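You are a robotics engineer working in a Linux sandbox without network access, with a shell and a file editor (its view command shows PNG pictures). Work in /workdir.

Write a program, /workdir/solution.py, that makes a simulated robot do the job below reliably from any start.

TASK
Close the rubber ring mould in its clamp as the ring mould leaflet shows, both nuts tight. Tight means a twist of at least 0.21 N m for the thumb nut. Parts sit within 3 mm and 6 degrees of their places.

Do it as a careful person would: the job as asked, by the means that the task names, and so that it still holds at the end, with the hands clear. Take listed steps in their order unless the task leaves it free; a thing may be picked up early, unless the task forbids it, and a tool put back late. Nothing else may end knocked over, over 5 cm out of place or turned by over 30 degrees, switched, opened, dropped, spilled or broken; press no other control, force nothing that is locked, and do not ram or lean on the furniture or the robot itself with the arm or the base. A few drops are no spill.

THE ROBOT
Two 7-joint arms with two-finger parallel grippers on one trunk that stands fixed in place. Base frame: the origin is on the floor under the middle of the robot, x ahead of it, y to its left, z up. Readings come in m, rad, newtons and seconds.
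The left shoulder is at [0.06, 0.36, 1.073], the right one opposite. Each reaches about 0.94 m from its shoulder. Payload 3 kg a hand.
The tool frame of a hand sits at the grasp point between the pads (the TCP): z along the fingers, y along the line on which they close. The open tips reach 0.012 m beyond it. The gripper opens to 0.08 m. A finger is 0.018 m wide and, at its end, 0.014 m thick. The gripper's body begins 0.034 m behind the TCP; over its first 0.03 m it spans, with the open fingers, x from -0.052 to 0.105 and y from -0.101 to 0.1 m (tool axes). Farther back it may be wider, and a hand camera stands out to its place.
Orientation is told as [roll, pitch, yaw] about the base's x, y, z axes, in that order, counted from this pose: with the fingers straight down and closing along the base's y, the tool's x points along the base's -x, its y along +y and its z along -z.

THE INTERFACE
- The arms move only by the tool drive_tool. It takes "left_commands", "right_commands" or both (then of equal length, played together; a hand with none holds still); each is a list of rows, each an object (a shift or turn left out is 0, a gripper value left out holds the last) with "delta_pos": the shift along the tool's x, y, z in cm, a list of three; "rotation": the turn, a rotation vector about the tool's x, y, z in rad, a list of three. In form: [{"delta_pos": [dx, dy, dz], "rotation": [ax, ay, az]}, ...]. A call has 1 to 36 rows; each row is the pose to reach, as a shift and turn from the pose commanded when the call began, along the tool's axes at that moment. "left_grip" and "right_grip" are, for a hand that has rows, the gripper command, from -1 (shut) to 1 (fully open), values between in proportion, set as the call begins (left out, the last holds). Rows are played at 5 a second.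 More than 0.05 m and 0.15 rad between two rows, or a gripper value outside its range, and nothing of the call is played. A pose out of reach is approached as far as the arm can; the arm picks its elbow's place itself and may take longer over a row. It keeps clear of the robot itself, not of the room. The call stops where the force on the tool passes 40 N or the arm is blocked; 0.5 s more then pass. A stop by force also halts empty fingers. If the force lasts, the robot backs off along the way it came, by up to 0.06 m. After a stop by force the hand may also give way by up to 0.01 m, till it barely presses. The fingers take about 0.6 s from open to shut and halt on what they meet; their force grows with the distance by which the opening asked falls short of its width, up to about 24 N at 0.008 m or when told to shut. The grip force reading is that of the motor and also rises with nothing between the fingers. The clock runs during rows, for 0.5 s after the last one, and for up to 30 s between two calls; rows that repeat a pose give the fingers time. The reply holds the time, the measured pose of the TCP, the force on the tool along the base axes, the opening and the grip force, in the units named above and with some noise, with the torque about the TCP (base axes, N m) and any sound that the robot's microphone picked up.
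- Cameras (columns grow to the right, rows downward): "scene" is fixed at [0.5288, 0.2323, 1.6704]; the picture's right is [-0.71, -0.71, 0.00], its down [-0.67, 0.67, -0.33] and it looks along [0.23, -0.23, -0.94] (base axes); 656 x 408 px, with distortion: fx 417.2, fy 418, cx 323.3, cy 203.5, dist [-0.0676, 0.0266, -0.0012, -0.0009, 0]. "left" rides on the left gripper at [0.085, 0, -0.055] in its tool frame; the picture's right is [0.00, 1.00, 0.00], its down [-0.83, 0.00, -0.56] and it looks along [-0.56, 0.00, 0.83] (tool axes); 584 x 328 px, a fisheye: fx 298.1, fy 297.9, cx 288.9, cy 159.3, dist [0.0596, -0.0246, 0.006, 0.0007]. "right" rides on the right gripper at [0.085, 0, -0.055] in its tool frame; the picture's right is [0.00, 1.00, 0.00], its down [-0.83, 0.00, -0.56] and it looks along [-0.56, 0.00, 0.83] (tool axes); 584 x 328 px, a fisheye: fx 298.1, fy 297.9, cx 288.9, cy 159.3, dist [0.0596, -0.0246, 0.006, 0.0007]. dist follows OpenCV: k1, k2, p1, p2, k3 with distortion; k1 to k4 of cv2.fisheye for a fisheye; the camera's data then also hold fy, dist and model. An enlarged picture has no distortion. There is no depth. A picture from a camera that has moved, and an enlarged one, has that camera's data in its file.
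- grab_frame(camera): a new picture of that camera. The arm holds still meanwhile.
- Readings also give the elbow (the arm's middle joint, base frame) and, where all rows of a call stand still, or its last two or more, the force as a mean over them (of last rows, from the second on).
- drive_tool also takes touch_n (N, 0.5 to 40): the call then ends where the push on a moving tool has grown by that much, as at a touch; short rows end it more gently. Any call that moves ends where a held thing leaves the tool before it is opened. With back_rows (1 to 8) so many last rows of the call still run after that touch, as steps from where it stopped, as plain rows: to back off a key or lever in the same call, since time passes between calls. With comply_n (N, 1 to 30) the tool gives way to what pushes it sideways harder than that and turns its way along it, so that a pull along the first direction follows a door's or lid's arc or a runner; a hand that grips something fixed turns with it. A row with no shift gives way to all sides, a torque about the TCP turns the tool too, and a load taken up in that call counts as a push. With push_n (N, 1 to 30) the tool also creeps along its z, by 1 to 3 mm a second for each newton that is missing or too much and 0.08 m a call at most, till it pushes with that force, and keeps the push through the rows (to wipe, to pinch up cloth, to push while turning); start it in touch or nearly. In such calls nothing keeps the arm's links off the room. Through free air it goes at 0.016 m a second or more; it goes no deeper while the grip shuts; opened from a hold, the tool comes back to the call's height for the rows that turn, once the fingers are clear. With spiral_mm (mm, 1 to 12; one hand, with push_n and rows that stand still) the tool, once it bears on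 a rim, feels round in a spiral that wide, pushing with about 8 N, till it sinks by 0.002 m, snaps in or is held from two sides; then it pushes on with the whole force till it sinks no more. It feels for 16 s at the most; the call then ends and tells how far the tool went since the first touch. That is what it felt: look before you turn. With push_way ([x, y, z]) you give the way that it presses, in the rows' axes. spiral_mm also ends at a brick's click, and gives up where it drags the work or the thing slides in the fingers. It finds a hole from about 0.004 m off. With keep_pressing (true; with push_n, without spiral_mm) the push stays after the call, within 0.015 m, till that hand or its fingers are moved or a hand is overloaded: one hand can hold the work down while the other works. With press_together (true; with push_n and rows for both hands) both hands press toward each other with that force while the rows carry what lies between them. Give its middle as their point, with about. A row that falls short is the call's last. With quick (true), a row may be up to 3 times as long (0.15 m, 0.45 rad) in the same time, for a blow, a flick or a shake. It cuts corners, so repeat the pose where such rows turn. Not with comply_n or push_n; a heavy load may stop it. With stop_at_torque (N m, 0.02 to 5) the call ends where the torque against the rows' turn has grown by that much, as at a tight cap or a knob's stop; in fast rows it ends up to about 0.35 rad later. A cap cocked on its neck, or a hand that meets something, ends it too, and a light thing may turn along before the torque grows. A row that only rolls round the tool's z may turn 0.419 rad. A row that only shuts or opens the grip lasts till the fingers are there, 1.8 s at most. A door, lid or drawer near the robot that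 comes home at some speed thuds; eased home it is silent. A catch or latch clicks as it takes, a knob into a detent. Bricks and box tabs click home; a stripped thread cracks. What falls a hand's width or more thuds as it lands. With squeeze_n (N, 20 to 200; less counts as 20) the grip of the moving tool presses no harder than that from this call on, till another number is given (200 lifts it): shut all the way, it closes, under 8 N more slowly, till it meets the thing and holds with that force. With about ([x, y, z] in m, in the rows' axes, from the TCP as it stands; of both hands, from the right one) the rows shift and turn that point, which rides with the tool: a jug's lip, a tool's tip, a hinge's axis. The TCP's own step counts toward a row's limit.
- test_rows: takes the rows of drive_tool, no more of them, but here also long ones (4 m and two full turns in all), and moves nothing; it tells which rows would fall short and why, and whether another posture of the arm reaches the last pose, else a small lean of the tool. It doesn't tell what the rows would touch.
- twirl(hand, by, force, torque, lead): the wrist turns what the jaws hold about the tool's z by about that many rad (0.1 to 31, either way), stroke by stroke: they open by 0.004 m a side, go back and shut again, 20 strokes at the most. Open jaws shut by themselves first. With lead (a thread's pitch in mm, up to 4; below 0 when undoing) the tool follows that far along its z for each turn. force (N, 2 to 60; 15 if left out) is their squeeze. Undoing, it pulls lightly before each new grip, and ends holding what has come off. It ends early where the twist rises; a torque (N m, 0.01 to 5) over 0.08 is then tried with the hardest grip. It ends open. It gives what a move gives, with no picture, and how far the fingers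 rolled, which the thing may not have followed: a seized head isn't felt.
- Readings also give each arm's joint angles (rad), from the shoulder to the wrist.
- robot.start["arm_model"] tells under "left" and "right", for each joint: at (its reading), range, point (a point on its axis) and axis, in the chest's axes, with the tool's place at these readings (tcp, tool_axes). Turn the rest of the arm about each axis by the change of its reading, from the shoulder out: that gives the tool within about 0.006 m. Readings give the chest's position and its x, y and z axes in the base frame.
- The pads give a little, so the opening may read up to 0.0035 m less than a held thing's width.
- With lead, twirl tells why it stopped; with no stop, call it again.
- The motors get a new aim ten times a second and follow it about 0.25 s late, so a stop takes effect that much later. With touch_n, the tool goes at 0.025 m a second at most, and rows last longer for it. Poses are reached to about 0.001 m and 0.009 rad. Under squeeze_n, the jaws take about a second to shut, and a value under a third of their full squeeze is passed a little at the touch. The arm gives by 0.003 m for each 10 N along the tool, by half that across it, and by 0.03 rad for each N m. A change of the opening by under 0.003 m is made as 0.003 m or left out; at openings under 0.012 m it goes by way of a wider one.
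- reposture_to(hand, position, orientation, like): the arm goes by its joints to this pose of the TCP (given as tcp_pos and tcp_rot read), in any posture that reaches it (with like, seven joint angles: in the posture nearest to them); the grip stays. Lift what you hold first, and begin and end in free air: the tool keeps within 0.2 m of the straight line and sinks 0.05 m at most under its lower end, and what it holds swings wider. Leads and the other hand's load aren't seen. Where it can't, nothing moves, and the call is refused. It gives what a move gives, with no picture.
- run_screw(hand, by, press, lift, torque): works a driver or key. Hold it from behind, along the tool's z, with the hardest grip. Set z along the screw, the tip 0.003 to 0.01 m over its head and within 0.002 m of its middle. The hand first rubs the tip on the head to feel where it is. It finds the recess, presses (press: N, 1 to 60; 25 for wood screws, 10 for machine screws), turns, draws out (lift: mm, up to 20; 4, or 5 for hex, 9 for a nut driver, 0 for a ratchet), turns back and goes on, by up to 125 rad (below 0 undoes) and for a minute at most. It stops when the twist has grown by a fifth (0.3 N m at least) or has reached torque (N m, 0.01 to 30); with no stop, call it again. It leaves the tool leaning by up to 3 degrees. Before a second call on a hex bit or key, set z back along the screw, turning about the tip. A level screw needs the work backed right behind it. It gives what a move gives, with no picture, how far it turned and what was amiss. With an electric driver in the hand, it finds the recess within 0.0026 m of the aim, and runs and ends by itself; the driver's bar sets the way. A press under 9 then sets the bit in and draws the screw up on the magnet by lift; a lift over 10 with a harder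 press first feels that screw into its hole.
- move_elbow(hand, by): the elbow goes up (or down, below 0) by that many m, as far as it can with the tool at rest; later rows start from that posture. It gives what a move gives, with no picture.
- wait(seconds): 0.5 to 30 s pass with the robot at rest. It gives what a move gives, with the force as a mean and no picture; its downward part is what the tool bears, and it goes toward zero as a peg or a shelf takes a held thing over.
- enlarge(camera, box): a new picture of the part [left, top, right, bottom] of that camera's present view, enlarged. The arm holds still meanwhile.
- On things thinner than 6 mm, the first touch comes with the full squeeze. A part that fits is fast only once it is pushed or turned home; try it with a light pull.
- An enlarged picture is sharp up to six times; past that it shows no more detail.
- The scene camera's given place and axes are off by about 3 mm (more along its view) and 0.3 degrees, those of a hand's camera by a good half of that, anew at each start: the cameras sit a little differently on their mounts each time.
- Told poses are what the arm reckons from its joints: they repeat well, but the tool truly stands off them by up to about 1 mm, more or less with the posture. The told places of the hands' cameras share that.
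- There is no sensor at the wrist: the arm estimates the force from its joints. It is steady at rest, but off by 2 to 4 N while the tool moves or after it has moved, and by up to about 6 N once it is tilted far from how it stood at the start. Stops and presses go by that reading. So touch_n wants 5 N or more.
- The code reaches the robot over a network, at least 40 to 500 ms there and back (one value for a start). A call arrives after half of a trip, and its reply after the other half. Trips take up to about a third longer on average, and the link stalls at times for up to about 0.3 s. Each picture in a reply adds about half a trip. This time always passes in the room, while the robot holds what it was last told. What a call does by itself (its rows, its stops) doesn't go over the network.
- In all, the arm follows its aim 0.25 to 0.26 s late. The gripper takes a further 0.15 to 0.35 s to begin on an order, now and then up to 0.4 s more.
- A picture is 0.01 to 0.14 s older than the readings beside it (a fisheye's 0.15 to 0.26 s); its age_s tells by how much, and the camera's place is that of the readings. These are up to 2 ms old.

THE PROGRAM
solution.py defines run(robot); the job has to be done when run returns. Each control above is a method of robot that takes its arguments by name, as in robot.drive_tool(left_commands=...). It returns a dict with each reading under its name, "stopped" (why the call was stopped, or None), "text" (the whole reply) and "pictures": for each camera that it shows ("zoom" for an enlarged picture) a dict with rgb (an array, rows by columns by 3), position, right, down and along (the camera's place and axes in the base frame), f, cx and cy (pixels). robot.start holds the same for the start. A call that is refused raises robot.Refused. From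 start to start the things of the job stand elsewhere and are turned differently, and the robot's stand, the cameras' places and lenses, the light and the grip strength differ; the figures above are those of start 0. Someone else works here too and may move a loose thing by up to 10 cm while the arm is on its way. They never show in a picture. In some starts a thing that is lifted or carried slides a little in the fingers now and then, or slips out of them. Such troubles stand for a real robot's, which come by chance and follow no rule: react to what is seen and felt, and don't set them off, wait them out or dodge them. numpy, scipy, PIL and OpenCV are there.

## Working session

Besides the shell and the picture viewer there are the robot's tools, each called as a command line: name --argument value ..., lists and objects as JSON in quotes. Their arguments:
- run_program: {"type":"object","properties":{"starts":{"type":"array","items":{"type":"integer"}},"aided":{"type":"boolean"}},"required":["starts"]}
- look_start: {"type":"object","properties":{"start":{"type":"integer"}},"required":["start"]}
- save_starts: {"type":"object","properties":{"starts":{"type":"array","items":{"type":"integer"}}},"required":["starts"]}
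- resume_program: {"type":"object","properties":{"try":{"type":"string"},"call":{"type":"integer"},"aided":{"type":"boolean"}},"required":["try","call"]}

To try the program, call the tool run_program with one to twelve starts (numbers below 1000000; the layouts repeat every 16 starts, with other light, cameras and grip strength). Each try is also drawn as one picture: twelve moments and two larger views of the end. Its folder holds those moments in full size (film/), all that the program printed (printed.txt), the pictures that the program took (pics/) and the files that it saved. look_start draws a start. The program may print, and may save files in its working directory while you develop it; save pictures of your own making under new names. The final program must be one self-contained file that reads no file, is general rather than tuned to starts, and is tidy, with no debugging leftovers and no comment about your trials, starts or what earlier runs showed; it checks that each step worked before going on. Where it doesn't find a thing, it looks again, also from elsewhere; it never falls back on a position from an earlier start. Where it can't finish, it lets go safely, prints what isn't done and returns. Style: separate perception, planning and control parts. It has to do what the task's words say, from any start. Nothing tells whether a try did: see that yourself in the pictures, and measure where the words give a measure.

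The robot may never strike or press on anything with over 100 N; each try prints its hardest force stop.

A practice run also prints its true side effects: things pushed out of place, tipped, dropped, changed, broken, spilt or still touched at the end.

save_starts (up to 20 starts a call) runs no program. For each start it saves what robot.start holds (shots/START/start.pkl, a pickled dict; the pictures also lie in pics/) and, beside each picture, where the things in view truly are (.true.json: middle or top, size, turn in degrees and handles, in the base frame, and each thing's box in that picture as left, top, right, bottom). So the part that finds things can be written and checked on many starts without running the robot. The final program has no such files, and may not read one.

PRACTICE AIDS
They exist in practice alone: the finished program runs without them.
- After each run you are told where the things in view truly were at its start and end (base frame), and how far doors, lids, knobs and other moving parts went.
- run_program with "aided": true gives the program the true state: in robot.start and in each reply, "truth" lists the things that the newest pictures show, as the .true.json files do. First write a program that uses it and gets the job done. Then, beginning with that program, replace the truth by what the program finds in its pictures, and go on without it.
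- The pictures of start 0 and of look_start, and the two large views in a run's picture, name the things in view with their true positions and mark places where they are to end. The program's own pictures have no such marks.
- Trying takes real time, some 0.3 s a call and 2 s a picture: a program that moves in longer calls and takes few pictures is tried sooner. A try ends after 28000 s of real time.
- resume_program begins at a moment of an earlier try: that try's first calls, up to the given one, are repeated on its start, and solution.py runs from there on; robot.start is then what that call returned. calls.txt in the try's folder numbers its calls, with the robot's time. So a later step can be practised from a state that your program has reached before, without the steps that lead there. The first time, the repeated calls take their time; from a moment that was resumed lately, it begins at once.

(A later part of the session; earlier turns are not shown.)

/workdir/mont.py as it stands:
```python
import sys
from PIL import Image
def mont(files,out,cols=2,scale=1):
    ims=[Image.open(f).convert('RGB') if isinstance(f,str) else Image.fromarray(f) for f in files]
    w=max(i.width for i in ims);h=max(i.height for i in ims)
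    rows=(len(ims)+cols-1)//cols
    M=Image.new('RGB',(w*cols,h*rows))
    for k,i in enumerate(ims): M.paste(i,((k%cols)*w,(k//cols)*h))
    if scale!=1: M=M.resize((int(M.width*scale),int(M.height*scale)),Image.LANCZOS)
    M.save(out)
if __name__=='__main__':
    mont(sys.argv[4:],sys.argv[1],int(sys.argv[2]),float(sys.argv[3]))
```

```bash
cd /workdir && cat src/50_hand.py src/60_job.py
```

```text
# ======================================================================================
# Control
# ======================================================================================

class Lost(Trouble):
    """Something is not where it was thought to be."""


def camera_pose(picture):
    axes = Rotation.from_matrix(np.array([picture["right"], picture["down"], picture["along"]]).T).as_matrix()
    return make_pose(picture["position"], axes)


class Hand:
    """One arm with its gripper and its camera."""

    ROWS_PER_CALL = 30
    TOUCH = 7.0

    def __init__(self, robot, side):
        self.robot, self.side, self.reading = robot, side, robot.start
        self.reach = Reach(robot.start["arm_model"][side], np.array(robot.start["chest position"]))
        self.lens = robot.start["pictures"][side]
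        self.camera_on_tool = inverse(self.pose) @ camera_pose(self.lens)
        self.viewpoints = Viewpoints(self.reach, self.camera_on_tool)
        self.mount_error = np.eye(4)
        self.load, self.load_pose = None, None

    def read(self, name):
        return np.array(self.reading[f"{self.side}_{name}"])

    @property
    def pose(self):
        return make_pose(self.read("tcp_pos"), Rotation.from_euler("xyz", self.read("tcp_rot")).as_matrix() @ FINGERS_DOWN)

    @property
    def opening(self):
        return float(self.read("gripper_width"))

    @property
    def blockers(self):
        """The hand's solids and its load's, with their poses in the tool's frame."""
        return [(hand_solids(self.opening), np.eye(4))] + ([(self.load.solids, self.load_pose)] if self.load else [])

    @property
    def skin(self):
        load = [transform(self.load_pose, solid.skin(8 * MM)) for solid in self.load.solids] if self.load else []
        return np.concatenate([hand_skin(round(self.opening, 3))] + load)

    def holds(self, shape):
        return -4.5 * MM < self.opening - shape.width < 2.5 * MM

    def play(self, poses, grip=None, **options):
        """One call through the poses, which count from the measured pose; returns why it was stopped, or None."""
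        steps = [inverse(self.pose) @ pose for pose in poses]
        rows = [{"delta_pos": (100 * step[:3, 3]).tolist(), "rotation": rotation_vector(step).tolist()} for step in steps]
        if grip is not None:
            options[f"{self.side}_grip"] = grip
        self.reading = self.robot.drive_tool(**{f"{self.side}_commands": rows}, **options)
        if self.load and not self.holds(self.load):
            self.load = None
            raise Lost("the part slipped out of the fingers")
        return self.reading["stopped"]

    def follow(self, poses, grip=None):
        """Go through the poses in free air."""
        goal = poses[-1]
        for first in range(0, len(poses), self.ROWS_PER_CALL):
            chunk = poses[first:first + self.ROWS_PER_CALL]
            if np.linalg.norm(pose_difference(chunk[0], self.pose) / np.repeat((0.05, 0.15), 3)) > 1:
                chunk = self.reach.path(self.pose, chunk[0], 0.03)[:5] + chunk
            if self.play(chunk, grip):
                raise Lost(f"the {self.side} hand met something on its way")
            if not self.is_at(chunk[-1], 6 * MM):
                break
        if not self.is_at(goal, 6 * MM):
            raise Trouble(f"the {self.side} arm fell short of a pose")

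    def is_at(self, pose, tolerance):
        error = pose_difference(pose, self.pose)
        return np.abs(error[:3]).max() < tolerance and np.abs(error[3:]).max() < 11 * tolerance

    def travel(self, goal, terrain, opening=None):
        skin = self.skin if opening is None else np.concatenate([self.skin, hand_skin(opening)])
        poses = route(self.reach, terrain, self.pose, goal, skin, 0.03 if self.load else 0.042)
        self.follow(poses, None if opening is None else 2 * opening / FULL_OPENING - 1)

    def rise(self, height):
        self.follow(self.reach.path(self.pose, raised(self.pose, height), 0.015))

    def settle(self, goal):
        """Go straight to a pose nearby and take out what error is left."""
        for _ in range(3):
            if self.is_at(goal, 0.6 * MM):
                return
            self.follow(self.reach.path(self.pose, goal, 0.015))

    def feel_along(self, shift):
        """Go by the shift until something is touched; returns whether it was."""
        count = int(np.ceil(np.linalg.norm(shift) / (5 * MM)))
        return bool(self.play([shifted(self.pose, shift * (row + 1) / count) for row in range(count)], touch_n=self.TOUCH))

    def press(self, force, **options):
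        """Press straight down where the tool stands."""
        self.play([self.pose] * 5, push_n=force, push_way=(-UP @ self.pose[:3, :3]).tolist(), **options)

    def open_to(self, opening):
        self.load = None
        self.play([self.pose], 2 * opening / FULL_OPENING - 1)

    def grip(self, shape, load_pose):
        self.play([self.pose], -1.0)
        if not self.holds(shape):
            raise Lost(f"the fingers did not close on the {shape.name}")
        self.load, self.load_pose = shape, load_pose

    def look(self, points=None):
        """An undistorted picture that takes in the points, or as much as the lens does."""
        size = np.array(self.lens["rgb"].shape[1::-1])
        middle, half = size / 2, size[1] / 2
        if points is not None:
            local = transform(inverse(self.pose @ self.camera_on_tool), points)
            off_axis = np.arctan2(np.linalg.norm(local[:, :2], axis=1), local[:, 2])
            pixels = (self.lens["cx"], self.lens["cy"]) + self.lens["f"] * off_axis[:, None] * unit(local[:, :2])
            low, high = np.clip(pixels.min(0), 0, size), np.clip(pixels.max(0), 0, size)
            middle, half = (low + high) / 2, np.clip((high - low).max() / 2 + 14, size[0] / 12, half)
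        corner = np.rint(np.clip(middle - half, 0, size - 2 * int(half))).astype(int)
        box = [*corner.tolist(), *(corner + 2 * int(half)).tolist()]
        picture = self.robot.enlarge(camera=self.side, box=box)["pictures"]["zoom"]
        return View(picture, camera_pose(picture) @ self.mount_error, [(solids, self.pose @ pose) for solids, pose in self.blockers])

    def refit_load(self, view, others):
        """Measure how the load sits in the fingers; returns whether the view bears it out."""
        bare = copy.copy(view)
        bare.blockers = view.blockers[:1]
        leeway = leeway_for(self.load, IN_FINGERS)
        pose, support = fit_pose([bare], self.load, self.pose @ self.load_pose, leeway, others, reach=2.5 * MM, axes=self.pose[:3, :3])
        if support > FAIR_SUPPORT:
            self.load_pose = inverse(self.pose) @ pose
        return support > FAIR_SUPPORT


def corners_of(*bodies):
    return np.concatenate([transform(pose, solid.skin(1.0)) for solids, pose in bodies for solid in solids])


class Job:
    """Carries the steps out, looking before and checking after each."""

    TROUBLES_ALLOWED = 14
    STAND_OFF = 5 * MM

    def __init__(self, robot):
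        self.robot = robot
        self.hands = {side: Hand(robot, side) for side in ("right", "left")}
        self.scene = Scene()
        self.planner = Planner(self.scene, {side: hand.reach for side, hand in self.hands.items()})
        self.label_known = False

    def terrain(self):
        return Terrain(self.scene)

    def park(self, hand):
        shoulder = hand.reach.shoulder
        rest = make_pose(shoulder + (0.32, 0.14 * np.sign(shoulder[1]), 0.0), FINGERS_DOWN)
        if not hand.is_at(rest, 0.02):
            self.fly(hand, rest)

    def fly(self, hand, goal):
        if self.scene.clutter is None:
            hand.follow(hand.reach.path(hand.pose, goal, 0.042), grip=1.0)
        else:
            hand.travel(goal, self.terrain(), FULL_OPENING)

    def take_hand(self, side):
        for other in self.hands.values():
            if other.side != side:
                self.park(other)
        return self.hands[side]

    # ---- looking ----

    def survey(self):
        """Look the table over with both hands, and again from elsewhere if something is not found."""
        views = []
        for round_number in range(len(Viewpoints.SURVEY_ROUNDS)):
            for side in self.hands:
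                hand = self.take_hand(side)
                for tool in hand.viewpoints.survey(round_number, hand.reach.shoulder[2] + 0.097):
                    self.fly(hand, tool)
                    views.append(hand.look())
            missing = self.scene.survey(views)
            if not missing:
                return
        raise Lost("not found: " + ", ".join(thing.name for thing in missing))

    def calibrate(self, hand):
        """Find how the camera sits on the hand, and the table's height, from views all round one part."""
        scene, terrain = self.scene, self.terrain()
        rounds = {thing: hand.viewpoints.all_round(thing.position, terrain) for thing in (scene.pink, scene.yellow, scene.plate)}
        thing = max(rounds, key=lambda thing: len(rounds[thing]) + 2 * min(hand.reach.slack(thing.pose @ grip_pose(PINK, 0)), 0.15))
        if len(rounds[thing]) < 3:
            return None
        self.take_hand(hand.side)
        hand.mount_error, views = np.eye(4), []
        for tool in rounds[thing]:
            self.fly(hand, tool)
            views.append(hand.look(corners_of((thing.shape.solids, thing.pose))))
        others = scene.bodies_near(thing.position, [thing])
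        fits = [fit_pose(views, thing.shape, thing.pose @ flat_pose(yaw=turn), ANY_HEIGHT, others, reach=6 * MM)
                for turn in look_alike_turns(thing.shape)]
        error, pose, _ = fit_mount(views, thing.shape, max(fits, key=lambda fit: fit[1])[0], others)
        if min(fit_pose([view], thing.shape, pose, IN_STACK, others, reach=1 * MM)[1] for view in views) < CLEAR_SUPPORT:
            raise Lost(f"the views of the {thing.name} do not agree")
        hand.mount_error = nudged(np.eye(4), error)
        thing.pose = flat_pose(*pose[:2, 3], scene.table, yaw_of(pose))
        return pose[2, 3]

    def calibrate_cameras(self):
        heights = [self.calibrate(hand) for hand in list(self.hands.values())[::-1]]
        heights = [height for height in heights if height is not None]
        if heights:
            self.scene.set_table(float(np.mean(heights)))

    def look_at_stack(self, hand):
        view = hand.look(corners_of(*[(thing.shape.solids, thing.pose) for thing in self.scene.stack]))
        if not self.scene.update_stack([view]):
            raise Lost("the clamp is not where it was")
        return view

    def read_label(self):
        """Turn the clamp's frame so that the sprue comes to lie at the side with the label."""
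        clamp, terrain, shares = self.scene.clamp, self.terrain(), {}
        for side in (-1, 1):
            face, normal = transform(clamp.pose, (0, side * 0.03, 6 * MM)), side * clamp.pose[:3, 1]
            views = {name: hand.viewpoints.facing(face, normal, terrain) for name, hand in self.hands.items()}
            names = [name for name, tool in views.items() if tool is not None]
            if names and not any(share is not None and abs(share - 0.5) > 0.42 for share in shares.values()):
                name = max(names, key=lambda name: self.hands[name].reach.slack(views[name]))
                hand = self.take_hand(name)
                self.fly(hand, views[name])
                shares[side] = self.scene.label_share(self.look_at_stack(hand), side)
        if all(share is None for share in shares.values()):
            raise Lost("neither long side of the clamp could be seen")
        front, back = (0.55 if shares.get(side) is None else shares[side] for side in (-1, 1))
        if back > front:
            clamp.pose = clamp.pose @ flat_pose(yaw=np.pi)
        self.label_known = True

    def look_before_touching(self, hand, thing, tool, opening):
        """Hover over the tool pose and find the thing again; returns the tool pose to suit."""
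        before = thing.pose
        hand.travel(raised(tool, HOVER + (0.035 if thing is self.scene.clamp else 0.0)), self.terrain(), opening)
        if thing is self.scene.clamp:
            self.look_at_stack(hand)
        elif not self.scene.update_loose(thing, hand.look(corners_of(([solid.grown(4 * MM) for solid in thing.shape.solids], before)))):
            raise Lost(f"the {thing.name} is not where it was")
        if np.abs(pose_difference(thing.pose, before) / np.repeat((10 * MM, 0.3), 3)).max() > 1:
            raise Trouble(f"the {thing.name} lies otherwise than was planned for")
        return thing.pose @ inverse(before) @ tool

    # ---- handling ----

    def come_down(self, hand, thing, tool):
        """Lower the fingers beside the thing, feeling for anything in the way."""
        height = max(thing.shape.height - TIP_HEIGHTS[thing.shape], 6 * MM) + self.STAND_OFF
        hand.settle(raised(tool, height))
        if hand.feel_along(UP * (tool[2, 3] - hand.pose[2, 3])) and hand.pose[2, 3] - tool[2, 3] > 2 * MM:
            raise Lost(f"the fingers came down on something at the {thing.name}")

    def drag(self, drag):
        hand, thing = self.take_hand(drag.side), drag.thing
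        self.come_down(hand, thing, self.look_before_touching(hand, thing, drag.start, drag.opening))
        stroke = drag.shift + FINGER_GAP * unit(drag.shift)
        hand.follow(hand.reach.path(hand.pose, shifted(hand.pose, stroke), 6 * MM))
        hand.follow([shifted(hand.pose, -FINGER_GAP * unit(drag.shift))])
        hand.rise(HOVER)
        thing.pose = shifted(thing.pose, drag.shift)

    def pick(self, hand, move):
        thing = move.thing
        self.come_down(hand, thing, self.look_before_touching(hand, thing, thing.pose @ move.grip, thing.shape.width + 2 * FINGER_GAP))
        load_pose = inverse(hand.pose) @ thing.pose
        load_pose[1, 3] = (inverse(move.grip))[1, 3]
        load_pose[:3, :3] = inverse(move.grip)[:3, :3]
        hand.grip(thing.shape, load_pose)
        self.scene.held = thing
        hand.rise(15 * MM)

    def over(self, hand, place, height):
        """The tool's pose at which its load is so high above the place."""
        return raised(place.pose, height) @ inverse(hand.load_pose)

    def line_up(self, hand, place):
        """Bring the load just above where it enters its place, and measure both once more."""
        views, height = [], place.entry + self.STAND_OFF
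        if place.host:
            terrain = self.terrain()
            hand.travel(hand.viewpoints.of_stack(self.scene, self.over(hand, place, 0.0), terrain, hand.skin, hand.blockers), terrain)
            views.append(self.look_at_stack(hand))
        hand.travel(self.over(hand, place, height + 8 * MM), self.terrain())
        solids = [solid.grown(3 * MM) for solid in hand.load.solids]
        view = hand.look(corners_of((solids, hand.pose @ hand.load_pose), (solids, place.pose)))
        if not hand.refit_load(view, self.scene.bodies_near(place.pose[:3, 3])):
            raise Trouble(f"the {hand.load.name} has shifted in the fingers")
        hand.settle(self.over(hand, place, height))

    def gap_left(self, hand, place):
        return hand.pose[2, 3] - self.over(hand, place, 0.0)[2, 3]

    def push_home(self, hand, place):
        hand.feel_along(-UP * (self.gap_left(hand, place) + 4 * MM))
        if place.host is None:
            return
        if self.gap_left(hand, place) > 2.2 * MM:
            hand.press(14.0, spiral_mm=4)
        else:
            hand.press(12.0)
        if self.gap_left(hand, place) > 2.2 * MM:
            hand.press(25.0)
        if self.gap_left(hand, place) > 2.2 * MM:
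            raise Trouble(f"the {hand.load.name} does not go home")

    def let_go(self, hand, thing, pose):
        hand.open_to(thing.shape.width + 2 * FINGER_GAP)
        self.scene.put(thing, pose)
        self.scene.held = None
        hand.rise(HOVER)

    def carry_out(self, move):
        hand, thing, place = self.take_hand(move.side), move.thing, move.place
        self.pick(hand, move)
        self.line_up(hand, place)
        if thing.shape is NUT and place.host:
            return self.run_nut_on(hand, thing, place)
        self.push_home(hand, place)
        self.let_go(hand, thing, place.pose)
        if place.host:
            self.scene.mounted.append(thing)
            self.look_at_stack(hand)

    def run_nut_on(self, hand, thing, place):
        raise SystemExit

    def run(self):
        self.survey()
        self.calibrate_cameras()
        while len(self.scene.mounted) < len(self.scene.parts):
            move = self.planner.clamp_move()
            if move is None and not self.label_known:
                self.read_label()
            move = move or self.planner.next_move()
            if isinstance(move, Drag):
                self.drag(move)
            else:
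                self.carry_out(move)


def run(robot):
    Job(robot).run()
```

```bash
cd /workdir && cat dev_hook.py fv.py dl.py build.sh; ls runs; cat runs/010_start2/log.txt | cut -c1-260 | head -150
```

```text
# ---------------- dev ----------------
import pickle, traceback, time, json
np.set_printoptions(precision=1, suppress=True, linewidth=200)
TN={'yellow mould half':'yellow mould half','pink mould half':'pink mould half','pressure plate':'pressure plate','clamp':'mould clamp','slim core':'slim brass core','stout core':'stout brass core','sprue bush':'brass sprue bush','thumb nut':'thumb nut'}
class Spy:
    def __init__(s,robot):
        s.r=robot;s.start=robot.start;s.Refused=robot.Refused;s.n=0;s.truth=robot.start.get('truth');s.t=0;s.log=open('log.txt','w')
    def __getattr__(s,name):
        f=getattr(s.r,name)
        def call(**k):
            r=f(**k);s.n+=1
            if r.get('truth'): s.truth=r['truth']
            s.t=r.get('time',s.t)
            if name!='enlarge':
                side=k.get('hand') or ('left' if 'left_commands' in k else 'right')
                opt={a:b for a,b in k.items() if 'commands' not in a and a!='push_way'}
                g=lambda n:np.array(r.get(f'{side}_{n}',0))
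                tail=' '.join(l for l in r['text'].split('\n') if not l.startswith(('left_','right_','chest','time')))[:400]
                s.say(f"  {name} {side[0]} n={len(k.get(side+'_commands',[]))} {opt} p={g('tcp_pos')*1e3} F={g('contact_force')} Mz={g('moment')[2] if g('moment').size>1 else 0:.2f} w={g('gripper_width')*1e3:.1f} j3={g('joint angles')[2]:.2f} j7={g('joint angles')[6]:.2f} | {tail}")
            return r
        return call
    def say(s,x): s.log.write(f'{s.n:3d} {s.t:5.0f} {x}\n');s.log.flush()
def terr(spy,shape,pose):
    c=[t for t in (spy.truth or []) if t['name']==TN[shape.name]]
    if not c: return ''
    mid=transform(pose,UP*(0.036 if shape.name=='clamp' else shape.height/2))
    t=min(c,key=lambda t:np.linalg.norm(np.array(t['centre'])-mid))
    return f"err={(mid-t['centre'])*1e3} {np.degrees(wrapped(yaw_of(pose)-np.radians(t['yaw']),2*np.pi if shape.name=='clamp' else shape.period)) if shape.period else 0:.1f}"
VIEWS=[]
def install(spy):
    global fit_pose
    _fit=fit_pose
    def fit(views,shape,pose,leeway,others=(),**k):
        p,s=_fit(views,shape,pose,leeway,others,**k)
        if not QUIET: 
            spy.say(f"    fit {shape.name} v{len(views)} sup={s:.2f} d={pose_difference(p,pose)[:3]*1e3} r={np.degrees(pose_difference(p,pose)[3:])} {terr(spy,shape,p)}")
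            VIEWS.append((spy.n,views[-1],shape,pose,p,s,list(others)))
        return p,s
    fit_pose=fit
    def wrap(cls,name,quiet=False,show=lambda *a:''):
        f=getattr(cls,name)
        def g(self,*a,**k):
            if quiet: QUIET.append(1)
            else: spy.say(f'{name} {show(*a)}')
            try: r=f(self,*a,**k)
            finally:
                if quiet: QUIET.pop()
            if quiet: spy.say(f'{name} -> {[t.name for t in r] if isinstance(r,list) else r}')
            return r
        setattr(cls,name,g)
    wrap(Scene,'survey',True);wrap(Scene,'label_share',True);wrap(Job,'calibrate',True)
    wrap(Job,'carry_out',show=lambda m:f"{m.thing.name} {m.side} cost={m.cost:.1f} host={m.place.host and m.place.host.name} tilt={np.pi-lean_of(m.grip):.2f}")
    for n in('drag','line_up','push_home','let_go','read_label','run_nut_on','tighten','recover'):
        if hasattr(Job,n): wrap(Job,n,show=lambda *a:' '.join(str(x) for x in a if isinstance(x,Exception)))
QUIET=[]
def dump():
    out=[]
    for n,v,sh,p0,p,s,o in VIEWS:
        out.append(dict(n=n,jpg=cv2.imencode('.jpg',v.rgb,[1,92])[1],f=v.focal,c=v.centre,camera=v.camera,name=sh.name,p0=p0,p=p,s=s,
            px=v.project(transform(p,visible_edges(v,sh,p,o)[:,:3])).astype(np.float32)))
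    pickle.dump(out,open('fits.pkl','wb'))
def run(robot):
    spy=Spy(robot);install(spy)
    job=Job(spy)
    try: job.run()
    except BaseException as e:
        spy.say(traceback.format_exc());print('EXC',repr(e))
    dump()
import sys,pickle,cv2,numpy as np,glob
from mont import mont
def pic(e,raw=False):
    im=cv2.imdecode(e['jpg'],1).copy()
    if not raw:
        for p in e['px']: cv2.circle(im,(int(p[0]*8),int(p[1]*8)),8,(255,0,0),-1,cv2.LINE_AA,3)
    cv2.putText(im,f"{e['n']} {e['name']} {e['s']:.2f}",(5,18),0,.6,(255,255,255),2);return im
if __name__=='__main__':
    L=[]
    for a in sys.argv[1:]:
        run,ns=a.split(':');F=pickle.load(open(glob.glob(f'runs/{run}*/fits.pkl')[0] if '_' not in run else f'runs/{run}/fits.pkl','rb'))
        for n in ns.split(','):
            raw=n.endswith('r');n=n.rstrip('r');n,k=(n.split('.')+['0'])[:2]
            L.append(pic([e for e in F if e['n']==int(n)][int(k)],raw))
    mont(L,'v/a.png',min(3,len(L)),1 if len(L)<7 else .8)
import pickle,sys,glob,json,time
for f in sorted(glob.glob('/workdir/src/[0-4]*.py')): exec(compile(open(f).read(),f,'exec'))
from mont import mont
np.set_printoptions(precision=2,suppress=True,linewidth=170)
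def cam(p):
    A=np.array([p['right'],p['down'],p['along']]).T; U,_,V=np.linalg.svd(A); return make_pose(p['position'],U@V)
def draw(v,sh,pose,oth=(),im=None,col=(255,0,0)):
    im=v.rgb.copy() if im is None else im;e=visible_edges(v,sh,pose,oth)
    for p in v.project(transform(pose,e[:,:3])): cv2.circle(im,(int(p[0]*8),int(p[1]*8)),7,col,-1,cv2.LINE_AA,3)
    return im
NAMES={'yellow mould half':YELLOW,'pink mould half':PINK,'pressure plate':PLATE,'mould clamp':CLAMP,'slim brass core':SLIM,'stout brass core':STOUT,'brass sprue bush':BUSH,'thumb nut':NUT}
def truth(s):
    T={}
    for c in('scene','left','right'):
        for t in json.load(open(f'/workdir/shots/{s%16}/pics/000_{c}.true.json'))['things']: T[(t['name'],tuple(t['centre']))]=t
    return [(NAMES[t['name']],flat_pose(*t['centre'][:2],.74,np.radians(t['yaw']))) for t in T.values() if t['name'] in NAMES]

def survey_log(s):
    return pickle.load(open(glob.glob(f'/workdir/runs/00[89]_start{16+s}/log.pkl')[0],'rb'))[0]
def views_of(log): return [View(e['pic'],cam(e['pic']),[(hand_solids(e['width']),e['tool'])]) for e in log]
#!/bin/bash
cd /workdir
cat src/*.py > solution.py
if [ "$1" != final ]; then cat dev_hook.py >> solution.py; fi
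python -m py_compile solution.py
001_start0
003_start0
004_start2
005_start2
006_start2
007_start11
008_start16
008_start17
008_start18
008_start19
008_start20
008_start21
008_start22
008_start23
009_start24
009_start25
009_start26
009_start27
009_start28
009_start29
009_start30
009_start31
010_start2
010_start7
  1     3   drive_tool l n=10 {'left_grip': 1.0} p=[ 380.   500.5 1072.7] F=[-1.  -1.1 -2.8] Mz=-0.07 w=80.0 j3=-0.29 j7=-0.25 | left joints allow a turn about the tool's z of: [4.189, -3.491]
  2     5   drive_tool r n=7 {'right_grip': 1.0} p=[ 517.3 -159.  1088.1] F=[-1.4 -1.6  0.5] Mz=-0.06 w=80.0 j3=0.15 j7=0.34 | right joints allow a turn about the tool's z of: [1.745, -4.014]
  4     7   drive_tool r n=7 {'right_grip': 1.0} p=[ 696.1 -160.1 1081.2] F=[-1.1 -1.9  0.6] Mz=0.06 w=80.0 j3=0.11 j7=0.30 | right joints allow a turn about the tool's z of: [1.92, -4.189]
  6    11   drive_tool r n=14 {'right_grip': 1.0} p=[ 379.3 -500.4 1072.5] F=[ 0.7 -0.1  0.4] Mz=0.00 w=80.0 j3=-0.23 j7=-0.28 | right joints allow a turn about the tool's z of: [3.491, -4.189]
  7    14   drive_tool l n=11 {'left_grip': 1.0} p=[ 519.9  159.1 1086.6] F=[-0.8  2.1 -1.9] Mz=0.01 w=80.0 j3=0.13 j7=0.34 | left joints allow a turn about the tool's z of: [4.014, -1.745]
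  9    17   drive_tool l n=7 {'left_grip': 1.0} p=[ 695.8  160.6 1083.8] F=[-2.5  0.9 -0.7] Mz=-0.03 w=80.0 j3=0.09 j7=0.30 | left joints allow a turn about the tool's z of: [4.189, -1.92]
 10    17 survey -> []
 11    34   drive_tool l n=30 {'left_grip': 1.0} p=[552.1 247.8 846.5] F=[-0.3  0.5 -1.8] Mz=-0.04 w=80.0 j3=0.46 j7=-2.91 | left joints allow a turn about the tool's z of: [1.222, -5.934]
 13    38   drive_tool l n=15 {'left_grip': 1.0} p=[533.5 271.6 846.3] F=[-0.8  2.4 -1.2] Mz=-0.12 w=80.0 j3=0.22 j7=-1.51 | left joints allow a turn about the tool's z of: [2.793, -4.363]
 15    41   drive_tool l n=10 {'left_grip': 1.0} p=[539.1 237.2 895.7] F=[-1.4  2.6 -2.3] Mz=-0.27 w=80.0 j3=0.11 j7=-0.46 | left joints allow a turn about the tool's z of: [3.316, -2.618]
 17    44   drive_tool l n=10 {'left_grip': 1.0} p=[508.6 256.5 846.6] F=[-1.2  1.8 -1. ] Mz=-0.12 w=80.0 j3=0.07 j7=0.01 | left joints allow a turn about the tool's z of: [4.363, -2.793]
 19    48   drive_tool l n=15 {'left_grip': 1.0} p=[523.6 230.1 846.6] F=[-0.7  2.4 -0.5] Mz=-0.07 w=80.0 j3=-0.12 j7=1.51 | left joints allow a turn about the tool's z of: [5.934, -1.222]
 20    48 calibrate -> 0.7405023857939034
 21    53   drive_tool l n=13 {'left_grip': 1.0} p=[ 379.9  500.2 1073.3] F=[1.4 0.4 0.4] Mz=-0.09 w=80.0 j3=-0.52 j7=-0.09 | left joints allow a turn about the tool's z of: [4.189, -3.491]
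 22    57   drive_tool r n=14 {'right_grip': 1.0} p=[551.4 -93.7 844.2] F=[-0.8 -0.8 -0.1] Mz=0.02 w=80.0 j3=0.26 j7=1.70 | right joints allow a turn about the tool's z of: [1.222, -5.934]
 24    61   drive_tool r n=15 {'right_grip': 1.0} p=[ 542.9 -124.1  845.3] F=[0.3 0.1 0.1] Mz=-0.02 w=80.0 j3=0.52 j7=0.24 | right joints allow a turn about the tool's z of: [2.793, -4.363]
 26    64   drive_tool r n=10 {'right_grip': 1.0} p=[567.6 -97.3 894.2] F=[ 0.3 -2.6 -0.1] Mz=-0.19 w=80.0 j3=0.58 j7=-0.34 | right joints allow a turn about the tool's z of: [2.618, -3.491]
 28    67   drive_tool r n=10 {'right_grip': 1.0} p=[ 571.5 -133.4  846.2] F=[ 0.9 -0.4  0.5] Mz=0.08 w=80.0 j3=0.75 j7=-1.19 | right joints allow a turn about the tool's z of: [4.363, -2.793]
 30    71   drive_tool r n=15 {'right_grip': 1.0} p=[ 582.6 -105.1  844.5] F=[ 0.3 -0.2  0.5] Mz=0.33 w=80.0 j3=0.97 j7=-2.55 | right joints allow a turn about the tool's z of: [5.76, -1.222]
 31    71 calibrate -> 0.7396345482055832
 31    71 read_label 
 32    79   drive_tool r n=30 {'right_grip': 1.0} p=[ 384.8 -486.9 1064.8] F=[-0.4 -0.6  0. ] Mz=0.05 w=80.0 j3=2.29 j7=0.11 | right joints allow a turn about the tool's z of: [2.094, -4.189]
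 33    80   drive_tool r n=2 {'right_grip': 1.0} p=[ 380.6 -500.5 1073.1] F=[-0.5 -0.4  0.3] Mz=0.04 w=80.0 j3=2.28 j7=0.21 | right joints allow a turn about the tool's z of: [2.094, -4.189]
 34    86   drive_tool l n=26 {'left_grip': 1.0} p=[650.9  55.4 858.6] F=[-3.1  3.   0.3] Mz=-0.02 w=80.0 j3=-0.31 j7=-2.61 | left joints allow a turn about the tool's z of: [1.745, -5.061]
 35    86     fit clamp v1 sup=0.83 d=[-1.1 -0.4  0.4] r=[-0.   0.  -0.7] err=[-0.  -0.4 -0.1] -1.4
 35    86 label_share -> 1.0
 35    86 carry_out yellow mould half left cost=0.2 host=clamp tilt=0.00
 36    94   drive_tool l n=30 {'left_grip': 0.44999999999999996} p=[529.2 247.3 804.2] F=[-0.7 -0.7 -1.2] Mz=-0.12 w=58.0 j3=-0.92 j7=0.10 | left joints allow a turn about the tool's z of: [5.236, -2.094]
 37    95   drive_tool l n=1 {'left_grip': 0.44999999999999996} p=[529.3 250.3 804.8] F=[-0.2  0.3 -1.1] Mz=-0.08 w=58.0 j3=-0.93 j7=0.15 | left joints allow a turn about the tool's z of: [5.236, -2.094]
 38    95     fit yellow mould half v1 sup=0.91 d=[-0.9  0.1  0.9] r=[ 0.  -0.1  0. ] err=[-0.9 -1.   1. ] -0.3
 38    95     fit yellow mould half v1 sup=0.62 d=[-0.9  0.1  0.8] r=[ 0.2 -0.2 -0. ] err=[-0.9 -1.   0.9] 179.7
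 39    97   drive_tool l n=5 {} p=[526.2 249.4 772.9] F=[-1.5  0.2  1.3] Mz=-0.14 w=58.0 j3=-0.82 j7=0.07 | left joints allow a turn about the tool's z of: [5.236, -2.094]
 40    98   drive_tool l n=1 {} p=[527.8 250.1 774.5] F=[-2.3 -0.8  0.6] Mz=-0.08 w=58.0 j3=-0.82 j7=0.07 | left joints allow a turn about the tool's z of: [5.236, -2.094]
 41    99   drive_tool l n=1 {} p=[526.8 250.4 774.3] F=[-1.8 -0.4  0.1] Mz=0.00 w=58.0 j3=-0.83 j7=0.08 | left joints allow a turn about the tool's z of: [5.236, -2.094]
 42   100   drive_tool l n=3 {'touch_n': 7.0} p=[526.9 250.4 760. ] F=[0.  0.4 2.7] Mz=-0.17 w=58.0 j3=-0.80 j7=0.05 | left joints allow a turn about the tool's z of: [5.236, -2.094]
 43   102   drive_tool l n=1 {'left_grip': -1.0} p=[526.7 249.8 760.2] F=[-0.3 -0.4  1.9] Mz=-0.12 w=47.9 j3=-0.80 j7=0.06 | left joints allow a turn about the tool's z of: [5.236, -2.094]
 44   103   drive_tool l n=2 {} p=[526.7 250.2 774.8] F=[ 0.1  0.8 -2.1] Mz=-0.17 w=47.9 j3=-0.84 j7=0.08 | left joints allow a turn about the tool's z of: [5.236, -2.094]
 44   103 line_up 
 45   108   drive_tool l n=18 {} p=[472.3   7.4 882. ] F=[-1.2  3.1 -2.2] Mz=-0.18 w=47.9 j3=-0.73 j7=-0.90 | left joints allow a turn about the tool's z of: [2.967, -3.316]
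 46   108     fit clamp v1 sup=0.91 d=[ 0.1 -0.6  0.7] r=[-0.  -0.1  0.7] err=[-0.  -1.   0.6] -0.7
 47   110   drive_tool l n=7 {} p=[579.7  33.5 790.3] F=[-2.2 -0.5 -0.4] Mz=-0.18 w=47.9 j3=-0.55 j7=-1.15 | left joints allow a turn about the tool's z of: [3.491, -3.491]
 48   110     fit yellow mould half v1 sup=0.67 d=[ 0.4 -2.6 -2.3] r=[-0.5 -0.2  0.3] err=[-0.9 -3.  -1. ] -0.5
 49   112   drive_tool l n=1 {} p=[578.7  36.6 783.1] F=[-0.8  0.4 -0.1] Mz=-0.22 w=47.9 j3=-0.56 j7=-1.13 | left joints allow a turn about the tool's z of: [3.491, -3.491]
 50   112   drive_tool l n=1 {} p=[578.5  36.3 784.2] F=[-0.2  1.7 -0.6] Mz=0.02 w=47.9 j3=-0.55 j7=-1.15 | left joints allow a turn about the tool's z of: [3.491, -3.491]
 51   113   drive_tool l n=1 {} p=[578.8  36.1 783.7] F=[-1.3  1.7 -1.1] Mz=0.06 w=47.9 j3=-0.55 j7=-1.13 | left joints allow a turn about the tool's z of: [3.491, -3.491]
 51   113 push_home 
 52   115   drive_tool l n=3 {'touch_n': 7.0} p=[578.3  36.3 776.5] F=[0.  2.7 1.4] Mz=-0.11 w=47.9 j3=-0.54 j7=-1.14 | left joints allow a turn about the tool's z of: [3.491, -3.491] stopped in row 3 (left hand): the force on the tool changed by as much as wa
 53   132   drive_tool l n=5 {'push_n': 14.0, 'spiral_mm': 4} p=[577.2  40.2 774.9] F=[-11.1   2.5   9. ] Mz=-0.01 w=47.9 j3=-0.51 j7=-1.11 | left joints allow a turn about the tool's z of: [3.491, -3.491] the left tool went since the first touch: [-0.0012, 0.
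 53   132 let_go 
 54   134   drive_tool l n=1 {'left_grip': 0.44999999999999996} p=[577.2  40.3 774.9] F=[-0.8  0.6 -0.9] Mz=-0.16 w=57.8 j3=-0.51 j7=-1.11 | left joints allow a turn about the tool's z of: [3.491, -3.491]
 55   136   drive_tool l n=6 {} p=[579.3  41.2 816.5] F=[-1.8  0.  -3.3] Mz=-0.07 w=57.8 j3=-0.55 j7=-1.08 | left joints allow a turn about the tool's z of: [3.491, -3.491]
 56   136     fit clamp v1 sup=0.64 d=[-1.7  1.  -0.4] r=[-0.1 -0.1 -0.5] err=[-0.8  0.1  0.2] -0.2
 56   136     fit clamp v1 sup=0.89 d=[ 0.  -0.  -0.1] r=[-0. -0. -0.] err=[-0.8  0.1  0.2] -0.2
 56   136     fit yellow mould half v1 sup=0.46 d=[-0.9  2.   0.1] r=[0.  0.  1.1] err=[-0.6 -3.  -2.7] 0.9
 56   136 carry_out stout core right cost=0.0 host=yellow mould half tilt=0.00
 57   141   drive_tool l n=16 {'left_grip': 1.0} p=[ 380.2  500.3 1073.5] F=[-0.3 -0.3 -3.2] Mz=0.07 w=79.8 j3=-0.77 j7=0.11 | left joints allow a turn about the tool's z of: [4.189, -3.491]
 58   145   drive_tool r n=16 {'right_grip': -0.3125} p=[ 677.9 -107.1  807.4] F=[0.  0.  0.7] Mz=0.15 w=27.4 j3=0.94 j7=-0.39 | right joints allow a turn about the tool's z of: [3.491, -3.316]
 59   145     fit stout core v1 sup=0.87 d=[ 1.   0.1 -0.8] r=[-0.2 -0.1 -0. ] err=[ 1.3 -0.5 -0.3] 0.0
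 59   145     fit slim core v1 sup=0.05 d=[ -3.7 -16.4  20. ] r=[ 1.  -0.3  0. ] err=[ -19.4 -223.2   20.5] 0.0
 59   145     fit slim core v1 sup=0.06 d=[ -3.7 -16.3  19.9] r=[ 1.  -0.4  0. ] err=[ -19.4 -223.2   20.5] 0.0
 59   145     fit sprue bush v1 sup=0.07 d=[-1.5 -8.7 10.2] r=[-0.9  0.2  0. ] err=[ -12.1 -173.1   10.2] 0.0
 59   145     fit sprue bush v1 sup=0.38 d=[-0.5 -5.2  4.6] r=[ 0.1 -0.2 -0. ] err=[ -13.7 -179.     4.7] 0.0
 60   147   drive_tool r n=2 {} p=[ 679.9 -107.9  778.5] F=[-0.4 -0.5  0.8] Mz=0.11 w=27.4 j3=0.89 j7=-0.38 | right joints allow a turn about the tool's z of: [3.491, -3.316]
 61   148   drive_tool r n=1 {} p=[ 678.7 -107.4  779.7] F=[-0.7 -0.7  0.8] Mz=0.02 w=27.4 j3=0.89 j7=-0.38 | right joints allow a turn about the tool's z of: [3.491, -3.316]
 62   149   drive_tool r n=4 {'touch_n': 7.0} p=[ 678.7 -106.9  761.1] F=[-0.3 -0.3  1.3] Mz=0.26 w=27.4 j3=0.89 j7=-0.37 | right joints allow a turn about the tool's z of: [3.491, -3.316]
 63   150   drive_tool r n=1 {'right_grip': -1.0} p=[ 678.8 -107.   760.9] F=[0.4 0.1 0.6] Mz=0.12 w=18.8 j3=0.89 j7=-0.37 | right joints allow a turn about the tool's z of: [3.491, -3.316]
 64   152   drive_tool r n=2 {} p=[ 678.9 -107.6  775.8] F=[-0.7 -0.4 -1.5] Mz=0.04 w=18.8 j3=0.90 j7=-0.37 | right joints allow a turn about the tool's z of: [3.491, -3.316]
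 64   152 line_up 
 65   154   drive_tool r n=9 {} p=[629.9  38.3 832.9] F=[-0.1 -1.  -0.5] Mz=-0.01 w=18.8 j3=0.96 j7=-0.22 | right joints allow a turn about the tool's z of: [3.142, -3.491]
 66   154     fit clamp v1 sup=0.67 d=[ 1.8  0.5 -1.1] r=[0.2 0.1 0.5] err=[ 1.1  0.5 -0.9] 0.3
 66   154     fit clamp v1 sup=0.90 d=[-0.   0.  -0.1] r=[0.1 0.  0. ] err=[ 1.1  0.5 -1. ] 0.3
 66   154     fit yellow mould half v1 sup=0.33 d=[ 0.1 -0.4  0.1] r=[ 0.   0.  -0.2] err=[ 1.4 -3.  -3.7] 1.3
 67   156   drive_tool r n=5 {} p=[574.5  52.4 802.1] F=[ 1.  -1.1 -0.1] Mz=0.09 w=18.8 j3=0.96 j7=-0.11 | right joints allow a turn about the tool's z of: [3.142, -3.491]
 68   156     fit stout core v1 sup=0.92 d=[0.1 0.3 0.7] r=[0.  0.7 0. ] err=[ 0.6 -0.6 -0.6] 0.0
 69   158   drive_tool r n=1 {} p=[572.9  53.6 793.4] F=[ 0.1 -0.6  0.3] Mz=0.30 w=18.8 j3=0.94 j7=-0.09 | right joints allow a turn about the tool's z of: [3.142, -3.491]
 70   159   drive_tool r n=1 {} p=[573.5  52.  793.7] F=[ 0.1 -0.8 -0.2] Mz=0.08 w=18.8 j3=0.94 j7=-0.08 | right joints allow a turn about the tool's z of: [3.142, -3.491]
 71   160   drive_tool r n=1 {} p=[573.7  53.1 793.3] F=[-0.1 -1.3 -0.4] Mz=0.18 w=18.8 j3=0.94 j7=-0.09 | right joints allow a turn about the tool's z of: [3.142, -3.491]
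 71   160 push_home 
 72   161   drive_tool r n=4 {'touch_n': 7.0} p=[573.9  53.1 791.5] F=[-0.1 -1.2  0.4] Mz=0.12 w=18.8 j3=0.93 j7=-0.09 | right joints allow a turn about the tool's z of: [3.142, -3.491] stopped in row 2 (right hand): the force on the tool changed by as much as
 73   170   drive_tool r n=5 {'push_n': 14.0, 'spiral_mm': 4} p=[572.9  54.3 785.5] F=[-0.5 -1.2  2.4] Mz=0.02 w=18.6 j3=0.92 j7=-0.12 | right joints allow a turn about the tool's z of: [3.316, -3.491] the right tool went since the first touch: [-0.0009, 0.001
 74   171   drive_tool r n=5 {'push_n': 25.0} p=[573.2  54.5 784.8] F=[-6.6 -9.  24.5] Mz=0.17 w=18.6 j3=0.92 j7=-0.12 | right joints allow a turn about the tool's z of: [3.316, -3.491]
 74   171 Traceback (most recent call last):
  File "solution.py", line 1676, in run
    try: job.run()
         ~~~~~~~^^
  File "solution.py", line 1605, in run
    self.carry_out(move)
    ~~~~~~~~~~~~~~^^^^^^
  File "solution.py", line 1656, in g
    try: r=f(self,*a,**k)
           ~^^^^^^^^^^^^^
  File "solution.py", line 1585, in carry_out
    self.push_home(hand, place)
    ~~~~~~~~~~~~~~^^^^^^^^^^^^^
  File "solution.py", line 1656, in g
    try: r=f(self,*a,**k)
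           ~^^^^^^^^^^^^^
  File "solution.py", line 1571, in push_home
    raise Trouble(f"the {hand.load.name} does not go home")
<run_path>.Trouble: the stout core does not go home
```

View /workdir/start0/pics/000_scene.png

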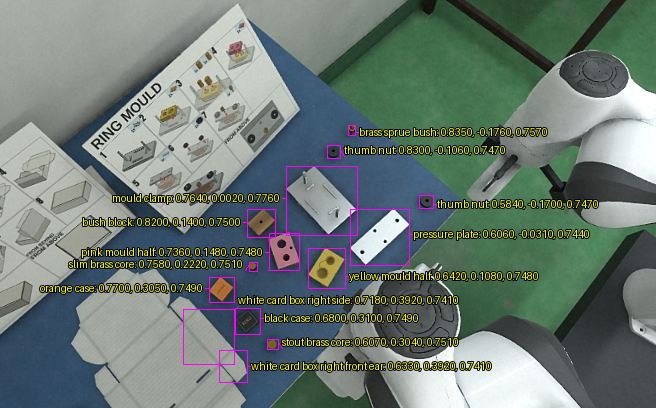

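```bash
cd /workdir && python fv.py 010_start2:48,48r,68 && cat runs/010_start7/log.txt | cut -c1-200 | tail -40; cat runs/010_start2/printed.txt | head -30; ls runs/010_start2 runs/010_start2/pics | head -60
```

```text
  1     2   drive_tool l n=9 {'left_grip': 1.0} p=[ 379.6  500.5 1073. ] F=[ 0.6 -0.3  1.4] Mz=0.02 w=80.0 j3=-0.27 j7=-0.26 | left joints allow a turn about the tool's z of: [4.189, -3.491]
  2     4   drive_tool r n=7 {'right_grip': 1.0} p=[ 517.9 -159.3 1088.1] F=[1.1 0.6 0.1] Mz=0.01 w=80.0 j3=0.13 j7=0.33 | right joints allow a turn about the tool's z of: [1.745, -4.014]
  4     7   drive_tool r n=7 {'right_grip': 1.0} p=[ 696.1 -160.1 1081. ] F=[ 0.8 -0.2 -1.2] Mz=-0.07 w=80.0 j3=0.09 j7=0.30 | right joints allow a turn about the tool's z of: [1.92, -4.189]
  6    10   drive_tool r n=14 {'right_grip': 1.0} p=[ 380.7 -499.7 1071.9] F=[1.6 0.  1. ] Mz=0.05 w=80.0 j3=-0.25 j7=-0.27 | right joints allow a turn about the tool's z of: [3.491, -4.189]
  7    13   drive_tool l n=11 {'left_grip': 1.0} p=[ 520.1  159.6 1086.8] F=[-0.3  1.8  0.3] Mz=0.10 w=80.0 j3=0.15 j7=0.33 | left joints allow a turn about the tool's z of: [4.014, -1.745]
  9    16   drive_tool l n=7 {'left_grip': 1.0} p=[ 698.   161.5 1082.7] F=[1.3 0.8 0.2] Mz=0.13 w=80.0 j3=0.11 j7=0.31 | left joints allow a turn about the tool's z of: [4.189, -1.92]
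 10    16 survey -> []
 11    31   drive_tool l n=30 {'left_grip': 1.0} p=[573.1  -2.1 864.7] F=[0.6 0.6 1.6] Mz=0.09 w=80.0 j3=0.64 j7=-2.48 | left joints allow a turn about the tool's z of: [1.396, -5.411]
 12    33   drive_tool l n=4 {'left_grip': 1.0} p=[560.4 -16.6 841.7] F=[2.4 0.3 0.2] Mz=0.05 w=80.0 j3=0.66 j7=-2.72 | left joints allow a turn about the tool's z of: [1.047, -5.76]
 14    37   drive_tool l n=15 {'left_grip': 1.0} p=[555.   11.6 841.5] F=[ 0.3  0.  -0.3] Mz=0.13 w=80.0 j3=0.41 j7=-1.37 | left joints allow a turn about the tool's z of: [2.618, -4.189]
 16    40   drive_tool l n=10 {'left_grip': 1.0} p=[545.3 -23.1 890.1] F=[1.2 0.4 1.6] Mz=0.09 w=80.0 j3=0.19 j7=-0.48 | left joints allow a turn about the tool's z of: [3.316, -3.316]
 18    42   drive_tool l n=10 {'left_grip': 1.0} p=[526.2   7.4 841.7] F=[ 2.2 -0.3  2.1] Mz=0.10 w=80.0 j3=0.17 j7=0.08 | left joints allow a turn about the tool's z of: [4.189, -2.793]
 20    46   drive_tool l n=15 {'left_grip': 1.0} p=[529.1 -21.3 841.2] F=[0.8 1.1 0.6] Mz=0.07 w=80.0 j3=-0.11 j7=1.51 | left joints allow a turn about the tool's z of: [5.76, -1.047]
 21    46 Traceback (most recent call last):
  File "solution.py", line 1676, in run
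    try: job.run()
         ~~~~~~~^^
  File "solution.py", line 1596, in run
    self.calibrate_cameras()
    ~~~~~~~~~~~~~~~~~~~~~~^^
  File "solution.py", line 1469, in calibrate_cameras
    heights = [self.calibrate(hand) for hand in list(self.hands.values())[::-1]]
               ~~~~~~~~~~~~~~^^^^^^
  File "solution.py", line 1656, in g
    try: r=f(self,*a,**k)
           ~^^^^^^^^^^^^^
  File "solution.py", line 1463, in calibrate
    raise Lost(f"the views of the {thing.name} do not agree")
<run_path>.Lost: the views of the yellow mould half do not agree

EXC Trouble('the stout core does not go home')
runs/010_start2:
calls.txt
film
film.png
fits.pkl
log.txt
pics
printed.txt
solution.py

runs/010_start2/pics:
000_left.json
000_left.png
000_right.json
000_right.png
000_scene.json
000_scene.png
003_zoom.json
003_zoom.png
006_zoom.json
006_zoom.png
010_zoom.json
010_zoom.png
013_zoom.json
013_zoom.png
016_zoom.json
016_zoom.png
018_zoom.json
018_zoom.png
021_zoom.json
021_zoom.png
023_zoom.json
023_zoom.png
026_zoom.json
026_zoom.png
030_zoom.json
030_zoom.png
032_zoom.json
032_zoom.png
035_zoom.json
035_zoom.png
037_zoom.json
037_zoom.png
040_zoom.json
040_zoom.png
046_zoom.json
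046_zoom.png
050_zoom.json
050_zoom.png
060_zoom.json
060_zoom.png
062_zoom.json
062_zoom.png
072_zoom.json
072_zoom.png
076_zoom.json
076_zoom.png
084_zoom.json
084_zoom.png
086_zoom.json
```

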